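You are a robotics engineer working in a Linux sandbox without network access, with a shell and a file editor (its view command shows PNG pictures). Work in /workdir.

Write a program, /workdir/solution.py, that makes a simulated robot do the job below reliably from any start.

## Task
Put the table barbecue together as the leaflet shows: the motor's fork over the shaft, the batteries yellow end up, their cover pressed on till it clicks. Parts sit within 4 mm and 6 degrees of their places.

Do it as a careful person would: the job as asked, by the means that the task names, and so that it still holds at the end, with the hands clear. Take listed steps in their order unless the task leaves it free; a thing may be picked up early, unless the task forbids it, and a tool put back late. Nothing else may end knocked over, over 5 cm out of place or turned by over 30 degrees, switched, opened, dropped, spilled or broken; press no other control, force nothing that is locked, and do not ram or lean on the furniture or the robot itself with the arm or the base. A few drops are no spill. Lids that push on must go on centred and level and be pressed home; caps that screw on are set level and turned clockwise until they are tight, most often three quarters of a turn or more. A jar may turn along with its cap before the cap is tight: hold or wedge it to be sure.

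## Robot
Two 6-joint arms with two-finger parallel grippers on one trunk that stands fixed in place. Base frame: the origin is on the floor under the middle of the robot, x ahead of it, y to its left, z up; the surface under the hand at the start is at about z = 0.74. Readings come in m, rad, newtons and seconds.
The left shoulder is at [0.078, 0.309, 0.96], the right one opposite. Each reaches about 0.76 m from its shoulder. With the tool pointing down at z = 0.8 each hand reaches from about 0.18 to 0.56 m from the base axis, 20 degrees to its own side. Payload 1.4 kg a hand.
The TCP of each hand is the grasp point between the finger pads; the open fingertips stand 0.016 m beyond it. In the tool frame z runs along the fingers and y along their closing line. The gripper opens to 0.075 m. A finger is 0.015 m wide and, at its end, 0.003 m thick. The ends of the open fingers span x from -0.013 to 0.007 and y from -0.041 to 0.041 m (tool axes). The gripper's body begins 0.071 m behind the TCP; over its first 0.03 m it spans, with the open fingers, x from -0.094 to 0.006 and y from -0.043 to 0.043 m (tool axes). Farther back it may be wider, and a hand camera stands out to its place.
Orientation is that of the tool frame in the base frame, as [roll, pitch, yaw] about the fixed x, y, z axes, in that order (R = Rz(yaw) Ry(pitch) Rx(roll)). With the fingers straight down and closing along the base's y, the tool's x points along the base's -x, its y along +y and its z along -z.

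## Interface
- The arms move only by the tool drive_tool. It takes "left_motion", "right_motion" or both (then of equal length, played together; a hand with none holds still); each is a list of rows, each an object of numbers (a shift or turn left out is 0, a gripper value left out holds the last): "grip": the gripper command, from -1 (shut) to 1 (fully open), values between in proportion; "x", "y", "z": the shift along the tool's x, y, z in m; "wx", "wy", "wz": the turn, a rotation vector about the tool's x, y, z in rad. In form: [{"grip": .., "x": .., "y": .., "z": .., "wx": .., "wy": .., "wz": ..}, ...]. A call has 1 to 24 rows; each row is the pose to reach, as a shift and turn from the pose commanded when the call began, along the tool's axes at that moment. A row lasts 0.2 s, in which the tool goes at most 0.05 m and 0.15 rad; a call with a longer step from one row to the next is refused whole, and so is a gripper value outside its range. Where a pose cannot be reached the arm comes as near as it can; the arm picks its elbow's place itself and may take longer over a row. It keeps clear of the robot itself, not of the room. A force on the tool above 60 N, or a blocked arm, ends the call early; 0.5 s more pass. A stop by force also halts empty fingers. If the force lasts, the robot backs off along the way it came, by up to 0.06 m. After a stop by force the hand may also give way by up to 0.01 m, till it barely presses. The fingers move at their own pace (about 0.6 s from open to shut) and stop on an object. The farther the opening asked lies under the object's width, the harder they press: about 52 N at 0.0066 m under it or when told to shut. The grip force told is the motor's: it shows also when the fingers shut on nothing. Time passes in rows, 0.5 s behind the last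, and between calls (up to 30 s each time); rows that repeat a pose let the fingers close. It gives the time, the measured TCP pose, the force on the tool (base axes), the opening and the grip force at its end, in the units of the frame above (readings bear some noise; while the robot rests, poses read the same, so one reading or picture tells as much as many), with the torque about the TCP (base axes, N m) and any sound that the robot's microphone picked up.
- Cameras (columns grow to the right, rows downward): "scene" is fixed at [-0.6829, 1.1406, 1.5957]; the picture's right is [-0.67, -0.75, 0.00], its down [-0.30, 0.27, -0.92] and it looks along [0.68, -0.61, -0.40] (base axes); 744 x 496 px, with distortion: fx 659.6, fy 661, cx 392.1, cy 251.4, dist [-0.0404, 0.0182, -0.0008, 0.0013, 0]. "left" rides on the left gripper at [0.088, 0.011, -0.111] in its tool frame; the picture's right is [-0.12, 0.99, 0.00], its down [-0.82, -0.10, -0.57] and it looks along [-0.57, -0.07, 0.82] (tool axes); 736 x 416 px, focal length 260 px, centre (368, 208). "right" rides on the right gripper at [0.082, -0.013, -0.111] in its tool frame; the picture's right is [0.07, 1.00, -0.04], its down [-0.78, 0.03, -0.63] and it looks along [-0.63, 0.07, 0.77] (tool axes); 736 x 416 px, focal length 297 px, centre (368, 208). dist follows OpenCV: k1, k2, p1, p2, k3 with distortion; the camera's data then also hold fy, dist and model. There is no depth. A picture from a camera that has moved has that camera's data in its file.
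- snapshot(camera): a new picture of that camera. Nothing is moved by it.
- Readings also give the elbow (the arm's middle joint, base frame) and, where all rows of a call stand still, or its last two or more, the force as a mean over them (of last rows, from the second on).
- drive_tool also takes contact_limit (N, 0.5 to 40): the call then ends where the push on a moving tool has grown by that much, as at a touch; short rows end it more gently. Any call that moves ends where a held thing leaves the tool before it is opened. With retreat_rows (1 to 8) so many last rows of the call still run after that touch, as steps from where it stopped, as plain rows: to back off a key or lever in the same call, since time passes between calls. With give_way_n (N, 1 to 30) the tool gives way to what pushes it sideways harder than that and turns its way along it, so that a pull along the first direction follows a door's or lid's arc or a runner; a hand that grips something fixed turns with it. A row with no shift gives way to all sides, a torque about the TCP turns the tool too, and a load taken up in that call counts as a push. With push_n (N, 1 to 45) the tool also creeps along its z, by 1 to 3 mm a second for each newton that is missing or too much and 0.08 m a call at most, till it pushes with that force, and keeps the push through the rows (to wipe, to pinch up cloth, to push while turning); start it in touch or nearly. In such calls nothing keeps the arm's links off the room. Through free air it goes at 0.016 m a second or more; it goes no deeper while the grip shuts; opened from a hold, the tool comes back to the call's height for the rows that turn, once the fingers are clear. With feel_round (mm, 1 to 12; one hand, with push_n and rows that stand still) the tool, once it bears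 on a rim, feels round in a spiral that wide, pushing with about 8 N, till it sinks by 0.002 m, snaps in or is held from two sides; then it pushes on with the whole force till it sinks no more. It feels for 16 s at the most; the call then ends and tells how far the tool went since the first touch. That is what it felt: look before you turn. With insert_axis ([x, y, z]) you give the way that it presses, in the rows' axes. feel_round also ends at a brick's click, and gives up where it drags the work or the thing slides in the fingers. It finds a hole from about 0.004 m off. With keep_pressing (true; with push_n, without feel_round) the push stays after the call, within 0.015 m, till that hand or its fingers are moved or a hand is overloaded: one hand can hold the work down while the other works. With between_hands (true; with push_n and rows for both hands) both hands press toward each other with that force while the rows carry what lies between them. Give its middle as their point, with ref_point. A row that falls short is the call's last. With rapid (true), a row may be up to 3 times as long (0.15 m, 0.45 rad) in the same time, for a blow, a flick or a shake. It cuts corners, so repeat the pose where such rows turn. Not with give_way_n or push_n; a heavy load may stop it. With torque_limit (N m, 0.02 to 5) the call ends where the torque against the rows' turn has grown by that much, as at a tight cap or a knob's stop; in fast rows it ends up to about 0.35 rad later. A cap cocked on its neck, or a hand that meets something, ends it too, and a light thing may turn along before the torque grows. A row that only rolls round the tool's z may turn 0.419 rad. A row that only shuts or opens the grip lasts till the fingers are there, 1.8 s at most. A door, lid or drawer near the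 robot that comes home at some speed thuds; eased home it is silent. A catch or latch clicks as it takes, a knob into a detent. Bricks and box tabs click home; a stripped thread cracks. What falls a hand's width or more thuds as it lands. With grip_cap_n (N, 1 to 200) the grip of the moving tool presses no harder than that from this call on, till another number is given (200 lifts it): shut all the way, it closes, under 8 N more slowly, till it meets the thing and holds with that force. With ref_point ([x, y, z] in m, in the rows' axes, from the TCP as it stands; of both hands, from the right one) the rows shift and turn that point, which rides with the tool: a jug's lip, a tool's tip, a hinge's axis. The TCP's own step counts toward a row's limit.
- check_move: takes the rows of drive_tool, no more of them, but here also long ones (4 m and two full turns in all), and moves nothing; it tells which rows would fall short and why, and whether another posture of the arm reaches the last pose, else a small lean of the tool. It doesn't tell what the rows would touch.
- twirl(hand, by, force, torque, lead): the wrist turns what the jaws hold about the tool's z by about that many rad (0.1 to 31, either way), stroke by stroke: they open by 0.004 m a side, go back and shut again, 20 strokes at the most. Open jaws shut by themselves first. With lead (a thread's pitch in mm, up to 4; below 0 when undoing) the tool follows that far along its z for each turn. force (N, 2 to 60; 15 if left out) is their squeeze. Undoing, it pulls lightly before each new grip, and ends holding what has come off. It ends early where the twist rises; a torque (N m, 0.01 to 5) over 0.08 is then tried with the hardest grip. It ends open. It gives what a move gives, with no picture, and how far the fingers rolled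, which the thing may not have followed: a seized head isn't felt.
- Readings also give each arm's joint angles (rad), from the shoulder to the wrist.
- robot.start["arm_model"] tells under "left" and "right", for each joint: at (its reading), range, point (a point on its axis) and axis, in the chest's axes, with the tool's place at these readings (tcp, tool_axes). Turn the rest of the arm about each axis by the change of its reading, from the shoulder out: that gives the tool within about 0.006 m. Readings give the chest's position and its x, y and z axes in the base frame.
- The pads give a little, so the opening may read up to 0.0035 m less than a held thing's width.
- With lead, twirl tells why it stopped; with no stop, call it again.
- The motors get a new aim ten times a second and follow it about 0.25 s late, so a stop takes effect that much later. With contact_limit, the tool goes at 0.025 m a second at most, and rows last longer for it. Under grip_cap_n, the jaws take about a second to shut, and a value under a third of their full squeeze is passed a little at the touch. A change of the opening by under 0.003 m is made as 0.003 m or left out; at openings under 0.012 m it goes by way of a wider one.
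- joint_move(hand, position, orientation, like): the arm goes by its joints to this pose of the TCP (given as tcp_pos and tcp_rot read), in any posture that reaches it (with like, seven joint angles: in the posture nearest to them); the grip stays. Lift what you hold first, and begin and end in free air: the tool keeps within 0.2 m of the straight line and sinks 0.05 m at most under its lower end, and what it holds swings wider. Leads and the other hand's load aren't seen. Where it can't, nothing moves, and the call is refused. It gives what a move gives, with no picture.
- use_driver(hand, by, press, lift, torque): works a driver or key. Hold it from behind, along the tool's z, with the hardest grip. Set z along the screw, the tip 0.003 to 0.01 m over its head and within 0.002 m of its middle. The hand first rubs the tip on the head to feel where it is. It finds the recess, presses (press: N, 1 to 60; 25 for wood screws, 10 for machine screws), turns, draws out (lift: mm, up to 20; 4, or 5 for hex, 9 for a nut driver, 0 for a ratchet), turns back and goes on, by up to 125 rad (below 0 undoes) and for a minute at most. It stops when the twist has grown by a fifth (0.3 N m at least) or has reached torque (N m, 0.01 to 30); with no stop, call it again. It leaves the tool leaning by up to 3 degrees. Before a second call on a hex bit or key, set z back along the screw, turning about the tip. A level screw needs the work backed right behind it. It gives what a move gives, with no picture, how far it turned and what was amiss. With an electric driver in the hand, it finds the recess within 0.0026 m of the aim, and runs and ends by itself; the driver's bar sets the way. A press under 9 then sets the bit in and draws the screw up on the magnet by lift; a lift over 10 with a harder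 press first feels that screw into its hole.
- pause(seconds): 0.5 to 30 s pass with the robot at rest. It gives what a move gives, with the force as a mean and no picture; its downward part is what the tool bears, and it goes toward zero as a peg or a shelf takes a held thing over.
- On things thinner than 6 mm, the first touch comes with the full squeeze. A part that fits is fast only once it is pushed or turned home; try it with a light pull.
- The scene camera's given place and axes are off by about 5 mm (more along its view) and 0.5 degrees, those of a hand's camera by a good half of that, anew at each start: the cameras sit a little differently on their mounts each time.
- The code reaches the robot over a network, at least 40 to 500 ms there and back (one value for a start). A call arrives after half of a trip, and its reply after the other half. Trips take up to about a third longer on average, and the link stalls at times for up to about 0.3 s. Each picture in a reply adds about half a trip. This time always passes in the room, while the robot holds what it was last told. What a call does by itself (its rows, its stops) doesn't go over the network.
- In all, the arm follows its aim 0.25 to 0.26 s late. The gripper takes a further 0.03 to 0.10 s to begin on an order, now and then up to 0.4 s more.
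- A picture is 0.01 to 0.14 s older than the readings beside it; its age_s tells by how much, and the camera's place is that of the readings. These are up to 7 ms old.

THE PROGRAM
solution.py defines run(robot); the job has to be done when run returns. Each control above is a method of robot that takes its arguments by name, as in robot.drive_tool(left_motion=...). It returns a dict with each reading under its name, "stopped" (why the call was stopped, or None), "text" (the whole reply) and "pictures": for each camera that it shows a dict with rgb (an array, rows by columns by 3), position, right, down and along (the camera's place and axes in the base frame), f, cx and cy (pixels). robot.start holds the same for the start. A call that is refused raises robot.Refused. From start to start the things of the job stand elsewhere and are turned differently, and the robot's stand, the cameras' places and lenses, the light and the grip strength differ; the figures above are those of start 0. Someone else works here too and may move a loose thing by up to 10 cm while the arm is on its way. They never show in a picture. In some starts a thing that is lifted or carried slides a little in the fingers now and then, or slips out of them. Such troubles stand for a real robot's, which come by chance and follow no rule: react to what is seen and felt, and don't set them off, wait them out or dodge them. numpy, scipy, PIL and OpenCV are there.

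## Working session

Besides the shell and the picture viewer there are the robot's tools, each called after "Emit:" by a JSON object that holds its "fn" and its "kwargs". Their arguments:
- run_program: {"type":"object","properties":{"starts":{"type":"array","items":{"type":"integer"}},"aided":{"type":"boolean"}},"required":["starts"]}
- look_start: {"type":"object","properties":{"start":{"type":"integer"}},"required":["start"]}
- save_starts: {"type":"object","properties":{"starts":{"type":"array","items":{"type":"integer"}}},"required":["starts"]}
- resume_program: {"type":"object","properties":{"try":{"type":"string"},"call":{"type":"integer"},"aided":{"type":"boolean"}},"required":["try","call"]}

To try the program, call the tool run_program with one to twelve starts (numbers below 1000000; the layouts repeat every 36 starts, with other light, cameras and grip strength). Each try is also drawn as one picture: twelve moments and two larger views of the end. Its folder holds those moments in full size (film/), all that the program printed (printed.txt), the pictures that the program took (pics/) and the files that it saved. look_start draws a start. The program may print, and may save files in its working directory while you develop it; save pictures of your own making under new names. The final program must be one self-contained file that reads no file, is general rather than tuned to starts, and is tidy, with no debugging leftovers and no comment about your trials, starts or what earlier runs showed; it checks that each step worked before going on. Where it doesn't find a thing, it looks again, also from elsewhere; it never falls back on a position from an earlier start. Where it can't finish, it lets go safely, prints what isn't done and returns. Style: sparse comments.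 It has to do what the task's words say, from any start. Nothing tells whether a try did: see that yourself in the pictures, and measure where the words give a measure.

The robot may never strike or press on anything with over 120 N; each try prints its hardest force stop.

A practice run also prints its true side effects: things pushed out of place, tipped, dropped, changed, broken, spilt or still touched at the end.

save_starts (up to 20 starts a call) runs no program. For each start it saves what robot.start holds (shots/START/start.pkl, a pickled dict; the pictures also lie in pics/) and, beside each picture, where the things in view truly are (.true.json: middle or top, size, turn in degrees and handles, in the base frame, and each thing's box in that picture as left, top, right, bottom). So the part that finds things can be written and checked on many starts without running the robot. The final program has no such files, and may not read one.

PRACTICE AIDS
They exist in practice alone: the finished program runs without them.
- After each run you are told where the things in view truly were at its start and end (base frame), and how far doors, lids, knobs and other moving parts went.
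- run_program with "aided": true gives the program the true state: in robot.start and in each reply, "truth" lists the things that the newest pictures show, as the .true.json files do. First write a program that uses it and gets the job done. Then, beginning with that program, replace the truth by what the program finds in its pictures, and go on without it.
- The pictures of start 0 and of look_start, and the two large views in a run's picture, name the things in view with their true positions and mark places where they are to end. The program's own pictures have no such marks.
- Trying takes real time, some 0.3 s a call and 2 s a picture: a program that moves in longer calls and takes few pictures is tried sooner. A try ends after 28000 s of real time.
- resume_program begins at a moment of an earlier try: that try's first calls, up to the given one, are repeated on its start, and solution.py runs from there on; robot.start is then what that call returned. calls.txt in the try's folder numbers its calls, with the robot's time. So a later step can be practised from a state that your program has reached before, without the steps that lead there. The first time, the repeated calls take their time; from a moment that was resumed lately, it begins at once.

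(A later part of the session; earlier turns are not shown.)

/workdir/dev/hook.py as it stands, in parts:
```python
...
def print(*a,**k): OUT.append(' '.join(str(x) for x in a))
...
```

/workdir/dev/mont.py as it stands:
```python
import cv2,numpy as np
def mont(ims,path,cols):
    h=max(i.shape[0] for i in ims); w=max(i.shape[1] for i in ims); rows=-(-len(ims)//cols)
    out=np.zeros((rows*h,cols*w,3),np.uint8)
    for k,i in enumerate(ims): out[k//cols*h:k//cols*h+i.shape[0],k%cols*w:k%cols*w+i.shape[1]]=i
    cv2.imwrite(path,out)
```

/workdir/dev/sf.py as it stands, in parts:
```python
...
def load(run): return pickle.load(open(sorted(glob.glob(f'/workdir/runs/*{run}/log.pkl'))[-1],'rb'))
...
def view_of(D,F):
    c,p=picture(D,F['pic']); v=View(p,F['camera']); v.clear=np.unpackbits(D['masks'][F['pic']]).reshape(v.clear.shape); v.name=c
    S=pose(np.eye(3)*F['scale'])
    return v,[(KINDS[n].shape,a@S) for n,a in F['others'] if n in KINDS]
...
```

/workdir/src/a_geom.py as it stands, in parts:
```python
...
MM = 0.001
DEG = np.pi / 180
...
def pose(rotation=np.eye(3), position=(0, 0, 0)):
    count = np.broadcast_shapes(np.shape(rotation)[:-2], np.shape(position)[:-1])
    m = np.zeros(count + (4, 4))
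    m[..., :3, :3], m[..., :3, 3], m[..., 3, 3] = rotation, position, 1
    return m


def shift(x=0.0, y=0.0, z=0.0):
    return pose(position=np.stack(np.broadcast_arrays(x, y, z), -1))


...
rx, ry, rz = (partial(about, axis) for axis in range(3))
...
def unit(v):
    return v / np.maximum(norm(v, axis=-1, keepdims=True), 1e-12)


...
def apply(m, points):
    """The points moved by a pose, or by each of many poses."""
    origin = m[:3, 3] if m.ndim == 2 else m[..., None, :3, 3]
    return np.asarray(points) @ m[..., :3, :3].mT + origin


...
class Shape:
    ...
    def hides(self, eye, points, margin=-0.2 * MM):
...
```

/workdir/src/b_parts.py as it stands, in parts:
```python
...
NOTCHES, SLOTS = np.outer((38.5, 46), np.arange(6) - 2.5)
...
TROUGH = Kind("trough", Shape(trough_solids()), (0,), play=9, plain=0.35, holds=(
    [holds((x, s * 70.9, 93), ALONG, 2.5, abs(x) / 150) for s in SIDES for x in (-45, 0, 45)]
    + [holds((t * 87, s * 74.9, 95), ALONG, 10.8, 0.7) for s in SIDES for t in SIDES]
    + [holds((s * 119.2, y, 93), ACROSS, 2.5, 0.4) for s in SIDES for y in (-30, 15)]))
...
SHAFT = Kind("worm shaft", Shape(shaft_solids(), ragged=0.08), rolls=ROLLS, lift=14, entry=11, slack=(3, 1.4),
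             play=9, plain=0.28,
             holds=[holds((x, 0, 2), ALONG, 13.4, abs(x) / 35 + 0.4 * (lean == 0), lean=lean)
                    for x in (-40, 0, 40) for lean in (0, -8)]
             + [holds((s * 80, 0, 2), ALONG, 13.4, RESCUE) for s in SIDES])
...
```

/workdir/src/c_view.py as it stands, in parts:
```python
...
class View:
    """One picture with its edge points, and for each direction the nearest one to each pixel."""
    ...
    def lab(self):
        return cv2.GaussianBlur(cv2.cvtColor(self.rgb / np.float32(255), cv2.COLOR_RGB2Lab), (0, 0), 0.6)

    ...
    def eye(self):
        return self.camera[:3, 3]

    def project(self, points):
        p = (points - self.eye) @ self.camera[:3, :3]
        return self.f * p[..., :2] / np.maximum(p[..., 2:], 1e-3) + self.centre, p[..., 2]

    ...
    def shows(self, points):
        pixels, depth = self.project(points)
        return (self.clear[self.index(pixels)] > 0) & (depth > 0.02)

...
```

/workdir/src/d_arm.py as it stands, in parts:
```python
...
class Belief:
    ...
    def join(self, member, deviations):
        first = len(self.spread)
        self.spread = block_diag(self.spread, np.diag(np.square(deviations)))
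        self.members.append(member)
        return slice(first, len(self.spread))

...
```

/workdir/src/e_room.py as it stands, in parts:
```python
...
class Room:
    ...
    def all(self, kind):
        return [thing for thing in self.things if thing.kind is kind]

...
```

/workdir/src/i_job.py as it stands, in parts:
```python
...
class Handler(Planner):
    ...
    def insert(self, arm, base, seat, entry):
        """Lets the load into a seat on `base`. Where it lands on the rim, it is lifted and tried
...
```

View /workdir/view/a.png

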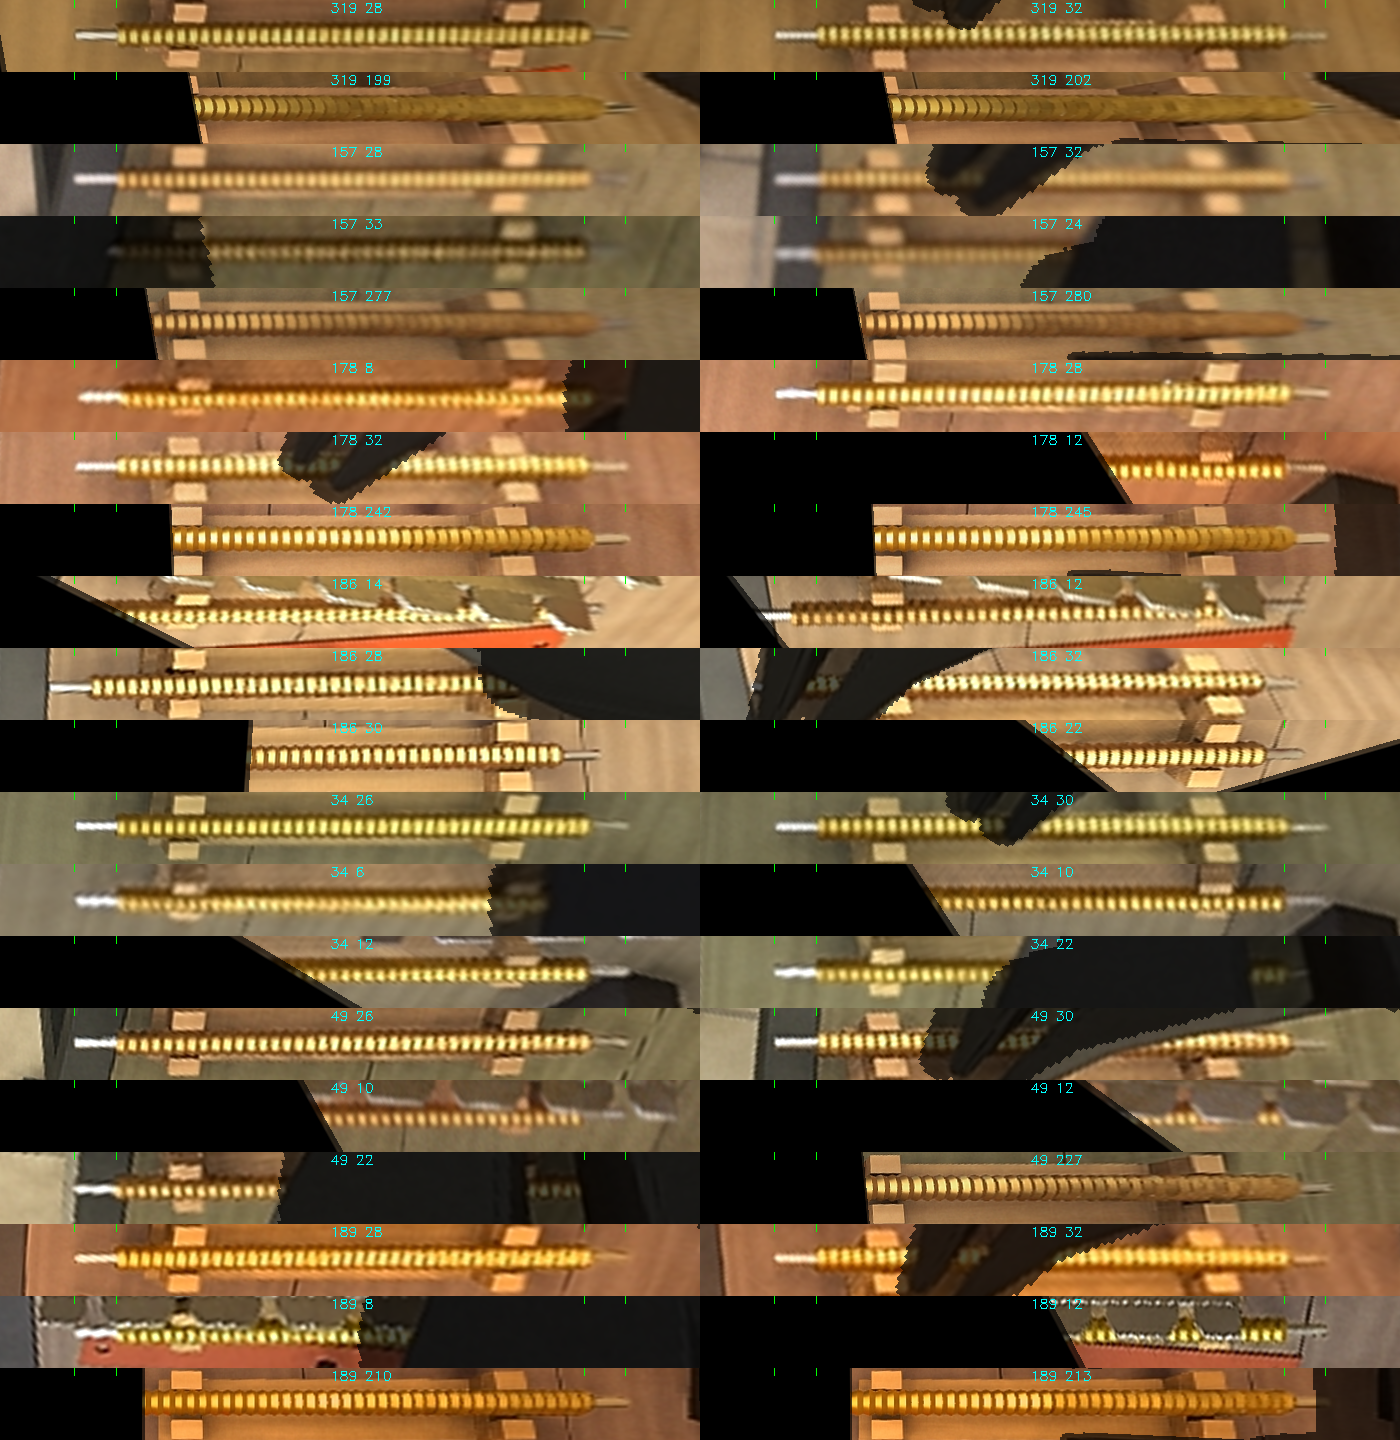

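```bash
cd /workdir; for k in 'spit rest' 'spit \['; do echo "$k"; for f in runs/*/out.txt; do grep "racked $k" $f | sed 's/.*\[//; s/\]//' | awk -v n=$(basename $(dirname $f)) '$1>2.5||$1<-2.5{printf "%s=%s ", substr(n,1,3) ":" substr(n,10), $1}'; done; echo; done; sed -n '/^def spit_solids/,/^def /p' src/b_parts.py; grep -n HUB src/*.py; sed -n '/^class Kind/,/^TROUGH/p' src/b_parts.py | head -50; sed -n '/^SPIT = /,/^GUARD/p' src/b_parts.py
cat > dev/so3.py <<'E'
import sys,pickle; sys.path.insert(0,'/workdir/src'); sys.path.insert(0,'/workdir/dev')
from sf import *
np.set_printoptions(precision=1,suppress=True,linewidth=200)
A=pickle.load(open('/tmp/so.pkl','rb'))
res=[]
for run,(off,items) in A.items():
    along=np.arange(-120,121)*MM/4; step=np.sign(np.arange(-20,21)); rises=[]
    for F,c,p,m in items:
        if F['pic']>60: continue
        p=dict(p); p['rgb']=cv2.imdecode(p['rgb'],1); v=View(p,F['camera']); v.clear=np.unpackbits(m).reshape(v.clear.shape)
        at=F['at']@pose(np.eye(3)*F['scale'])@shift(z=.0219); lab=v.lab()
        for x,s,radii in((-.117,1,(.0025,.0055)),(.117,-1,(.0055,.0025))):
            sight=[x,0,0]-apply(inv(at),v.eye); cot=sight[0]/norm(sight[1:])
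            line=apply(at,np.outer(x+along+cot*radii[int(cot<0)],[1,0,0]))
            if v.shows(line).all() and abs(cot)<1.2:
                y=cv2.remap(lab,np.float32([v.project(line)[0]]),None,cv2.INTER_LINEAR)[0,:,2]
                rises.append(s*np.correlate(y,step)/(sight@sight)/20*.09)
    if rises:
        R=sum(rises); e=along[20+R.argmax()]*1000; far=np.abs(along[20:-20]*1000-e)>5
        res.append(e); print(f"{run[9:]}:{e:.1f}({len(rises)},{R.max():.0f}/{R[far].max():.0f})",end=' ')
    else: print(run[9:],'NONE',end=' ')
r=np.array(res); r=r[abs(r)<8]; print('\n',r.mean(),r.std())
E
python dev/so3.py
```

```text
spit rest
024:48=3.28 034:159=-3.89 038:215=-5.62 042:303=-6.28 
spit \[
024:40=-37.04 024:40=-36.91 024:40=-37.29 024:40=-37.7 024:40=-37.68 024:40=-37.51 024:42=-37.55 024:42=-37.59 024:42=-37.64 024:42=-37.67 024:42=-37.61 024:42=-37.62 024:43=-37.68 024:43=-37.45 024:43=-37.48 024:43=-37.83 024:43=-37.72 024:43=-37.62 024:48=-37.14 024:48=-37.49 024:48=-37.66 024:48=-37.79 024:48=-37.5 024:48=-37.73 024:49=-37.59 024:49=-37.77 024:49=-37.54 024:49=-37.71 024:49=-37.65 024:49=-37.58 024:51=-37.25 024:51=-33.99 024:51=-37.31 024:51=-37.32 024:51=-37.23 024:51=-37.56 024:54=-37.53 024:54=-37.61 024:54=-37.61 024:54=-37.74 024:54=-37.68 024:54=-38.13 024:55=-37.36 024:55=-37.9 024:55=-37.75 024:55=-37.81 024:55=-37.74 024:55=-37.65 027:0=-37.73 027:0=-37.65 027:0=-37.53 027:0=-37.98 027:0=-38.08 027:0=-37.73 027:12=-37.5 027:12=-37.74 027:12=-37.62 027:12=-37.41 027:12=-37.63 027:12=-37.51 027:2=-37.81 027:2=-37.96 027:2=-37.81 027:2=-37.88 027:2=-37.86 027:2=-37.77 027:21=-37.73 027:21=-37.74 027:21=-37.81 027:21=-37.79 027:21=-37.86 027:21=-37.63 027:23=-37.03 027:23=-37.14 027:23=-37.48 027:23=-37.13 027:23=-37.39 027:23=-37.51 027:28=-37.26 027:28=-37.51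 027:28=-37.64 027:28=-37.61 027:28=-37.78 027:28=-37.73 027:34=-37.63 027:34=-37.33 027:34=-37.55 027:34=-37.55 027:34=-37.65 027:34=-37.81 027:9=-37.46 027:9=-37.07 027:9=-37.5 027:9=-37.03 027:9=-37.31 027:9=-37.2 028:21=-37.82 028:21=-37.77 028:21=-37.88 028:21=-37.98 028:21=-38.04 028:21=-37.77 028:23=-36.64 028:23=-37.1 028:23=-37.47 028:23=-37.45 028:23=-37.16 028:23=-37.33 028:24=-39.32 028:24=-38.55 028:24=-38.29 028:24=-38.19 028:24=-37.8 028:24=-37.62 028:28=-37.14 028:28=-37.46 028:28=-37.82 028:28=-37.82 028:28=-37.83 028:28=-37.76 028:29=-37.25 028:29=-37.17 028:29=-37.28 028:29=-37.46 028:29=-37.62 028:29=-37.39 028:30=-37.68 028:30=-37.81 028:30=-37.58 028:30=-37.9 028:30=-37.86 028:30=-37.78 028:31=-37.31 028:31=-37.51 028:31=-37.61 028:31=-37.38 028:31=-37.54 028:31=-37.6 028:32=-37.19 028:32=-37.55 028:32=-37.72 028:32=-37.8 028:32=-37.96 028:32=-37.75 029:20=-37.42 029:20=-37.43 029:20=-37.6 029:20=-37.52 029:20=-37.48 029:20=-37.68 029:24=-38.77 029:24=-38.29 029:24=-38.26 029:24=-38.35 029:24=-38.12 029:24=-39.2 029:27=-37.72 029:27=-37.65 029:27=-37.57 029:27=-37.66 029:27=-37.49 029:27=-37.62 029:29=-37.38 029:29=-37.25 029:29=-37.24 029:29=-37.36 029:29=-37.49 029:29=-37.4 029:30=-37.62 029:30=-37.84 029:30=-37.45 029:30=-37.72 029:30=-37.81 029:30=-37.72 029:34=-37.68 029:34=-37.47 029:34=-37.33 029:34=-37.63 029:34=-37.79 029:34=-37.72 029:35=-37.79 029:35=-37.78 029:35=-37.82 029:35=-37.8 029:35=-37.51 029:35=-37.76 029:7=-37.57 029:7=-37.66 029:7=-37.46 029:7=-37.46 029:7=-37.62 029:7=-37.81 032:144=-37.82 032:144=-37.67 032:144=-37.33 032:144=-37.51 032:144=-37.74 032:144=-37.81 032:145=-37.68 032:145=-37.57 032:145=-37.64 032:145=-37.65 032:145=-37.51 032:145=-37.51 032:146=-37.69 032:146=-37.92 032:146=-37.67 032:146=-37.69 032:146=-37.54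 032:146=-37.68 032:147=-37.64 032:147=-37.67 032:147=-37.68 032:147=-37.63 032:147=-37.5 032:147=-37.93 032:148=-37.44 032:148=-37.32 032:148=-37.36 032:148=-37.6 032:148=-37.66 032:148=-37.74 032:149=-37.92 032:149=-37.88 032:149=-38.05 032:149=-37.95 032:149=-38.04 032:149=-38.03 032:150=-37.24 032:150=-37.48 032:150=-37.61 032:150=-37.56 032:150=-37.61 032:150=-37.6 032:152=-37.89 032:152=-37.78 032:152=-37.92 032:152=-37.74 032:152=-37.68 032:152=-37.81 034:153=-37.65 034:153=-37.56 034:153=-37.62 034:153=-37.51 034:153=-37.55 034:153=-37.12 034:154=-37.56 034:154=-37.63 034:154=-37.66 034:154=-37.8 034:154=-37.87 034:154=-37.72 034:155=-37.77 034:155=-37.8 034:155=-37.7 034:155=-37.77 034:155=-37.8 034:155=-37.78 034:156=-37.54 034:156=-37.7 034:156=-37.73 034:156=-37.77 034:156=-37.69 034:156=-37.85 034:157=-37.97 034:157=-38.05 034:157=-37.9 034:157=-37.97 034:157=-38.27 034:157=-38.65 034:158=-37.58 034:158=-37.65 034:158=-37.84 034:158=-37.83 034:158=-37.83 034:158=-37.8 034:159=-37.32 034:159=-37.4 034:159=-37.3 034:159=-37.43 034:159=-37.39 034:159=-37.46 034:160=-37.47 034:160=-37.25 034:160=-37.61 034:160=-37.68 034:160=-37.54 034:160=-37.93 035:157=-37.42 035:157=-37.74 035:157=-37.52 035:157=-37.68 035:157=-37.45 035:157=-37.65 035:160=-37.59 035:160=-37.49 035:160=-37.72 035:160=-37.64 035:160=-37.73 035:160=-37.1 035:161=-37.5 035:161=-37.54 035:161=-37.77 035:161=-37.9 035:161=-37.8 035:161=-37.71 035:162=-37.64 035:162=-37.76 035:162=-37.75 035:162=-37.77 035:162=-37.74 035:162=-37.86 035:163=-37.52 035:163=-37.71 035:163=-37.72 035:163=-37.77 035:163=-37.82 035:163=-37.81 035:166=-37.74 035:166=-37.8 035:166=-37.55 035:166=-37.7 035:166=-37.72 035:166=-37.7 035:169=-37.76 035:169=-37.69 035:169=-37.73 035:169=-37.69 035:169=-37.76 035:169=-37.93 035:170=-37.47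 035:170=-37.82 035:170=-37.71 035:170=-37.75 035:170=-37.76 035:170=-37.63 036:164=-37.56 036:164=-37.67 036:164=-37.39 036:164=-37.82 036:164=-37.63 036:164=-37.91 036:165=-37.77 036:165=-37.62 036:165=-37.77 036:165=-37.75 036:165=-37.59 036:165=-38.7 036:167=-37.03 036:167=-37.23 036:167=-37.49 036:167=-37.61 036:167=-37.8 036:167=-37.67 036:168=-39.84 036:168=-38.17 036:168=-38.41 036:168=-37.6 036:168=-37.79 036:168=-38.78 036:171=-37.5 036:171=-37.56 036:171=-37.55 036:171=-37.62 036:171=-37.58 036:171=-37.67 036:172=-37.49 036:172=-37.72 036:172=-37.8 036:172=-37.79 036:172=-37.93 036:172=-37.8 036:173=-37.42 036:173=-37.76 036:173=-37.13 036:173=-37.45 036:173=-37.27 036:173=-37.82 036:177=-37.75 036:177=-37.7 036:177=-37.25 036:177=-37.75 036:177=-37.67 036:177=-37.75 037:174=-37.86 037:174=-37.98 037:174=-37.94 037:174=-37.97 037:174=-37.71 037:174=-37.96 037:175=-37.57 037:175=-37.56 037:175=-37.7 037:175=-37.57 037:175=-37.36 037:175=-37.74 037:176=-37.73 037:176=-37.81 037:176=-37.8 037:176=-37.82 037:176=-37.84 037:176=-37.87 037:178=-37.21 037:178=-37.44 037:178=-37.29 037:178=-37.29 037:178=-36.89 037:178=-37.58 037:179=-37.71 037:179=-37.52 037:179=-37.73 037:179=-37.73 037:179=-37.37 037:179=-37.59 037:180=-37.55 037:180=-37.41 037:180=-37.62 037:180=-37.7 037:180=-37.7 037:180=-37.36 037:181=-37.57 037:181=-37.4 037:181=-37.74 037:181=-37.48 037:181=-37.11 037:181=-37.78 037:187=-37.45 037:187=-37.49 037:187=-37.42 037:187=-37.22 037:187=-37.56 037:187=-37.44 038:182=-37.72 038:182=-37.78 038:182=-37.74 038:182=-37.65 038:182=-37.66 038:182=-37.47 038:183=-37.56 038:183=-37.42 038:183=-37.58 038:183=-37.71 038:183=-37.75 038:183=-37.77 038:184=-37.24 038:184=-37.38 038:184=-37.5 038:184=-37.67 038:184=-37.7 038:184=-37.66 038:185=-37.76 038:185=-37.76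 038:185=-37.93 038:185=-37.93 038:185=-37.83 038:185=-37.7 038:193=-37. 038:193=-37.85 038:193=-37.44 038:193=-37.75 038:193=-37.55 038:193=-37.45 038:212=-37.61 038:212=-37.55 038:212=-37.74 038:212=-37.54 038:212=-37.34 038:212=-37.63 038:215=-37.83 038:215=-37.69 038:215=-37.46 038:215=-37.32 038:215=-37.71 038:215=-37.53 038:216=-37.69 038:216=-37.7 038:216=-37.51 038:216=-37.64 038:216=-37.59 038:216=-37.82 039:186=-37.46 039:186=-37.54 039:186=-37.63 039:186=-37.76 039:186=-37.54 039:186=-37.61 039:188=-37.9 039:188=-37.59 039:188=-37.8 039:188=-38.06 039:188=-37.76 039:188=-37.73 039:189=-37.19 039:189=-37.56 039:189=-37.64 039:189=-37.22 039:189=-37.44 039:189=-37.67 039:190=-37.75 039:190=-37.73 039:190=-37.77 039:190=-37.87 039:190=-37.81 039:190=-37.92 039:191=-37.5 039:191=-37.64 039:191=-37.29 039:191=-37.47 039:191=-37.38 039:191=-37.7 039:192=-37.58 039:192=-37.81 039:192=-37.62 039:192=-37.5 039:192=-37.69 039:192=-37.65 039:194=-37.37 039:194=-37.68 039:194=-37.78 039:194=-37.76 039:194=-37.76 039:194=-37.84 039:195=-37.53 039:195=-37.24 039:195=-37.35 039:195=-37.58 039:195=-37.4 039:195=-38.26 042:217=-37.45 042:217=-37.38 042:217=-37.33 042:217=-37.28 042:217=-37.65 042:217=-37.73 042:218=-37.93 042:218=-37.81 042:218=-37.46 042:218=-37.65 042:218=-37.5 042:218=-37.38 042:219=-37.69 042:219=-37.62 042:219=-37.49 042:219=-37.78 042:219=-37.61 042:219=-37.71 042:220=-37.07 042:220=-37.14 042:220=-37.59 042:220=-37.6 042:220=-37.45 042:220=-37.52 042:303=-36.44 042:303=-36.02 042:303=-37.3 042:303=-36.64 042:303=-37.37 042:303=-36.94 042:306=-37.61 042:306=-37.44 042:306=-37.67 042:306=-37.79 042:306=-37.84 042:306=-38.23 046:319=-37.42 046:319=-37.58 046:319=-37.36 046:319=-37.08 046:319=-37.38 046:319=-37.64 
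def spit_solids():
    return turned((-135.7, -120, 6.6, 8.7, 1, 0), (-120, -85, 8.7, 9.6, 0, 0),
                  (-85, -55.8, 9.6, 7, 0, 1), (-55.8, -41.7, 6.7, 6.7, 0, 1),
                  (-41.7, HUB, 2.2, 2.2, 0, 0), (HUB, 131.8, 4.3, 4.3, 1, 0),
                  (131.8, 135.7, 12.8, 12.8, 1, 1))


def spit_rack_solids():
src/b_parts.py:8:HUB = 119  # where a spit's rod enters its cog
src/b_parts.py:100:                  (-41.7, HUB, 2.2, 2.2, 0, 0), (HUB, 131.8, 4.3, 4.3, 1, 0),
src/e_room.py:191:        line, rises = apply(spit.at, np.outer(HUB * MM * self.scale + along, [1, 0, 0])), []
class Kind:
    """A kind of thing. `yaws` and `rolls` are the turns that leave it the same, `twins` those that
    nearly do, and `lies` those that it can rest in. `lift` and `entry` tell how deep it sits in its
    rack and in its seat, `slack` how loosely, and `play` how far the jaws open past it. It counts
    as seen when the share `plain` of its edges is found."""

    def __init__(self, name, shape, yaws=ALONG, rolls=(0,), twins=(), lies=(np.eye(3),), holds=(),
                 lift=10, entry=0, slack=(1, 1), play=14, plain=0.4):
        self.name, self.shape, self.holds, self.plain = name, shape, Holds(holds), plain
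        roll, yaw = combinations(rolls, yaws)
        self.turns, self.period = pose(rz(yaw * DEG) @ rx(roll * DEG)), 2 * np.pi / len(yaws)
        self.turn_costs = (roll != 0) * (2 + np.abs(roll) / 30)
        self.few_turns = self.turns[roll == 0][::len(yaws) // 6 or 1]
        middle = shift(z=shape.middle[2])
        self.twins = [middle @ pose(twin) @ inv(middle) for twin in twins]
        self.lies = [pose(lie, -(shape.corners @ lie[2]).min() * UP) for lie in lies]
        self.lift, self.entry, self.play = lift * MM, entry * MM, play * MM
        self.slack = np.multiply(slack, MM)


QUARTER = np.pi / 2
TROUGH = Kind("trough", Shape(trough_solids()), (0,), play=9, plain=0.35, holds=(
SPIT = Kind("spit", Shape(spit_solids()), (0,), ROLLS, lift=14, entry=17, slack=(3, 1.2), play=6,
            holds=[holds((x, 0, 0), ALONG, 3.8, x / 100) for x in (0, 35)]
            + [holds((-80, 0, 0), ALONG, 18, 1), holds((80, 0, 0), ALONG, 3.8, RESCUE)])
GUARD = Kind("cog guard", Shape(*guard_solids()), lies=[np.eye(3), rx(116 * DEG)], entry=16, slack=(3.4, 2),
40:0.0(3,25/7) 42:-14.0(8,34/9) 43:-0.2(4,61/10) 48:0.2(3,25/4) 49:-0.5(7,56/13) 51:-0.2(5,48/13) 54:-0.5(5,30/7) 55:0.0(4,45/12) 0:0.5(8,55/13) 12:0.2(3,27/7) 2:0.0(6,48/12) 21:-0.2(7,40/10) 23:0.5(4,28/5) 28:-1.0(6,44/12) 34:0.0(8,65/18) 9:0.2(6,21/6) 21:-0.2(5,30/8) 23:0.0(3,24/4) 24:0.2(8,72/14) 28:-0.8(6,44/14) 29:0.0(2,21/4) 30:0.0(5,33/10) 31:0.0(4,42/10) 32:-0.2(7,29/8) 20:-0.2(6,35/8) 24:0.0(8,70/12) 27:0.0(6,70/13) 29:0.2(3,23/7) 30:0.0(6,55/15) 34:-0.2(8,65/17) 35:0.0(5,39/8) 7:0.0(5,42/11) 144:-0.2(8,50/16) 145:0.5(6,33/11) 146:0.2(5,53/11) 147:1.2(7,42/13) 148:0.0(4,39/9) 149:0.5(7,37/10) 150:-14.0(6,30/7) 152:1.0(4,33/10) 153:-0.5(6,40/11) 154:0.2(6,56/15) 155:0.0(7,63/14) 156:-0.5(8,42/9) 157:0.2(6,40/11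) 158:0.0(5,45/10) 159:0.2(3,36/8) 160:0.0(9,58/16) 157:0.2(6,43/13) 160:0.2(7,42/11) 161:0.0(3,24/5) 162:-0.2(5,21/8) 163:0.2(5,62/12) 166:0.2(6,42/15) 169:0.5(4,23/5) 170:0.0(6,45/11) 164:0.2(5,34/5) 165:0.5(6,36/11) 167:1.2(5,31/9) 168:-0.2(7,65/15) 171:0.0(6,56/12) 172:-0.8(7,21/7) 173:0.8(6,33/9) 177:0.0(5,35/9) 174:-0.2(5,23/4) 175:0.2(4,30/8) 176:0.2(5,25/4) 178:0.0(6,40/12) 179:-0.2(5,36/12) 180:0.5(7,46/14) 181:0.5(6,22/8) 187:0.0(6,47/12) 182:-0.2(6,44/10) 183:0.8(7,24/9) 184:-0.2(4,29/8) 185:0.5(7,26/9) 193:0.0(6,55/12) 212:-0.5(7,25/7) 215:-0.2(5,42/10) 216:0.0(8,54/14) 186:-13.8(5,20/7) 188:0.8(4,30/5) 189:0.0(6,42/12) 190:0.2(6,45/11) 191:-0.2(7,44/11) 192:0.2(3,27/7) 194:-0.2(6,44/13) 195:0.0(5,39/10) 217:1.0(5,32/9) 218:-0.2(5,59/17) 219:1.0(6,34/8) 220:0.0(6,35/7) 303:0.0(7,41/11) 306:-0.8(8,54/16) 319:-0.2(4,30/6) 
 0.06793478260869565 0.4155654556391868
```

```bash
cd /workdir; sed -n '/^def visible_edges/,/^def match/p' src/c_view.py; grep -n "^def \|^class \|    def " src/c_view.py src/a_geom.py | awk -F: '{printf "%s ", $3}' | sed 's/def //g; s/  */ /g' | cut -c1-1800; echo; python - <<'E'
import glob,re,numpy as np
R={'rest':[],'spit':[]}
for f in glob.glob('/workdir/runs/*/out.txt'):
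    L=open(f).read().split('\n')
    for i,l in enumerate(L):
        if l.startswith('  racked spit'):
            g=np.array(L[i-1].split('[')[1].strip(']').split(),float)
            R['rest' if 'rest' in l else 'spit'].append((round(np.delete(g,6).max()-g[6]-12-.05*abs(g[6])),g[6],(g.argmax()-6)*4,f.split('/')[3]))
for k,v in R.items(): print(k,len(v),[(a,int(b),int(c),d) for a,b,c,d in sorted(v)[::-1][:8]])
E
```

```text
def visible_edges(view, shape, at, scale, others=(), most=500):
    """Indices and places of the shape's edge points that nothing hides."""
    eye = apply(inv(at), view.eye) / scale
    points = shape.outline(eye)
    index, sparse = thinned(np.nonzero(view.shows(apply(at, points * scale)))[0], 4 * most)
    index = index[~shape.hides(eye, points[index])]
    for other, other_at in others:
        into = inv(other_at)
        start, ends = apply(into, view.eye), apply(into @ at, points[index] * scale)
        near = norm(np.cross(unit(ends - start), other.middle - start), axis=1) < other.extent
        if near.any():
            near[near] = other.hides(start, ends[near], 0.4 * MM)
            index = index[~near]
    index, sparser = thinned(index, most)
    return index, points[index] * scale, shape.length[index] * scale * sparse * sparser


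def match(view, poses, points, tangents, lengths, width):
class View __init__(self, picture, camera) lab(self) find_edges(self) find_hints(self) eye(self) project(self, points) index(self, pixels) shows(self, points) blank(self, corners, margin=0) blank_balls(self, centres, radii) between(image, pixels) thinned(index, most) visible_edges(view, shape, at, scale, others=(), most=500) match(view, poses, points, tangents, lengths, width) class Fit __init__(self, at, information=np.zeros((6, 6)), pull=np.zeros(6), score=0.0, length=0.0) over(self, score) fit_shape(view, shape, guess, spread, scale, others=(), tries=60) sketch(shape, aspect) sweep(view, unexplained, shape, poses, scale) class Trouble(Exception) class Lost(Trouble) __init__(self, thing) pose(rotation=np.eye(3), position=(0, 0, 0)) shift(x=0.0, y=0.0, z=0.0) about(axis, angle) turn(vector) turn_of(rotation) unit(v) wrap(angle, period=2 * np.pi) yaw_of(m) apply(m, points) nudged(m, twist) twist_between(a, b) lever(arm) both(rotation) sigmas(x, y, z, roll, pitch, yaw) combinations(*values) class Solid __init__(self, low, high, edges=None) with_radius(pairs) ring_edges(ring) circle(centre, axis, radius) prism(outline, axis, low, high) box(x0, x1, y0, y1, z0, z1) walls(x0, x1, y0, y1, z0, z1, t) rod(a, b, ra, rb=None, rims=(True, True)) class Shape __init__(self, solids, marks=(), step=2.5, ragged=0.0) joined(self, pieces) heights(self, points) depth(self, points) distance(self, points, within) hides(self, eye, points, margin=-0.2 * MM) outline(self, eye) 

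rest 190 [(87, 438, -4, '034_start159'), (33, 522, -8, '042_start303'), (20, 595, 4, '024_start48'), (20, 530, -8, '038_start215'), (12, 307, -4, '034_start159'), (6, 510, 4, '027_start12'), (-8, 648, -4, '028_start21'), (-11, 559, 4, '034_start158')]
spit 570 [(40, 639, 4, '024_start51'), (17, 535, -4, '036_start168'), (-8, 563, -4, '029_start24'), (-15, 782, 4, '042_start303'), (-16, 464, 4, '035_start160'), (-19, 343, 4, '027_start23'), (-19, 315, 4, '028_start23'), (-21, 715, 4, '042_start303')]
```

```bash
cd /workdir; cat > dev/so4.py <<'E'
import sys,glob,pickle; sys.path.insert(0,'/workdir/src'); sys.path.insert(0,'/workdir/dev')
from sf import *
np.set_printoptions(precision=1,suppress=True,linewidth=200)
B={'worm shaft':((-.117,1,(.0025,.0055)),(.117,-1,(.0055,.0025))),'spit':((.119,1,(.0022,.0043)),)}
def rises(v,O,name,at,scale,reach,W=16):
    along=np.arange(-4*reach-W,4*reach+W+1)*MM/4; step=np.sign(np.arange(-W,W+1)); at=at@pose(np.eye(3)*scale); out=[]
    for x,s,radii in B[name]:
        sight=[x,0,0]-apply(inv(at),v.eye); cot=sight[0]/norm(sight[1:])
        line=apply(at,np.outer(x+along+cot*radii[int(cot<0)],[1,0,0]))
        front=line+unit(v.eye-line)*.003
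        if v.shows(line).all() and abs(cot)<1.0 and not any(sh.hides(apply(inv(a),v.eye),apply(inv(a),front[::8])).any() for sh,a in O):
            if not hasattr(v,'L'): v.L=v.lab()
            y=cv2.remap(v.L,np.float32([v.project(line)[0]]),None,cv2.INTER_LINEAR)[0,:,2]
            out.append((s*np.correlate(y,step)/W,.09/(sight@sight)))
    return out,along[W:-W]*1000
SP=[];SH=[]
for f in sorted(glob.glob('/workdir/runs/*/log.pkl')):
    run=f.split('/')[-2]
    if int(run[:3])<32 or int(run[:3]) in(33,40,44): continue
    D=pickle.load(open(f,'rb'))
    by={x['pic']:x for x in D['fits'] if x['kind']=='rack of the spits' and x['score']>0.45 and x['pic']<60}
    V=[(F,*view_of(D,F)) for F in by.values()]
    for y in SLOTS if V else []:
        R=[]
        for F,v,O in V:
            r,al=rises(v,[],'spit',F['at']@shift(*np.multiply((-37.9,y,23.5),MM*F['scale'])),F['scale'],24); R+=r
        SP.append((al[sum(a*b for a,b in R).argmax()] if R else np.nan,run))
    by={x['pic']:x for x in D['fits'] if x['kind']=='trough' and x['score']>0.45}
    for i,F in by.items():
        N={}
        for x in D['log'][i][2].get('truth') or []: N.setdefault(x['name'].split()[-1],[]).append(x)
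        if 'trough' not in N or 'shaft' not in N: continue
        t=N['trough'][0]; s=t['size'][0]/.312
        M=pose(rz(t['yaw']*DEG),(*t['centre'][:2],t['foot_top_z'][0]+.002))@shift(-.025*s,-.0225*s)
        c=apply(inv(M),N['shaft'][0]['centre'])/s/MM
        if abs(c[1]-96.6)>4 or abs(c[2]-111)>3: continue
        if any(n in('spit','motor') and norm((a-F['at'])[:2,3])<.2 and a[2,3]>F['at'][2,3]+.05 for n,a in F['others']): continue
        v,O=view_of(D,F); O=[o for o in O if o[0] is not SHAFT.shape]+[(TROUGH.shape,F['at']@pose(np.eye(3)*F['scale']))]
        R,al=rises(v,O,'worm shaft',F['at']@shift(*np.multiply((0,96.6,110.6),MM*F['scale'])),F['scale'],12)
        if R: r=sum(a*b for a,b in R)/sum(b for a,b in R); SH.append((run[9:],i,al[r.argmax()],round(c[0],1),round(r.max())))
e=np.array([a for a,_ in SP]); print('spits',len(e),'none',np.isnan(e).sum(),'pct',np.nanpercentile(e,[0,1,5,50,95,99,100]))
print(len(SH),' '.join(f'{a}/{b}:{c:.1f}({d},{e})' for a,b,c,d,e in SH[:70]))
E
timeout 560 python dev/so4.py
```

```text
spits 378 none 0 pct [-23.5 -22.5  -1.8  -1.2  -0.5   0.2   0.5]
9 148/378:-2.0(-2.1,22) 148/380:-2.5(-2.1,40) 148/399:-2.0(-2.1,31) 148/401:-2.5(-2.1,42) 158/235:2.8(2.0,24) 162/295:0.8(0.6,42) 172/251:-1.0(-1.2,25) 306/311:-1.0(-0.5,19) 306/316:-1.2(-0.5,28)
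```

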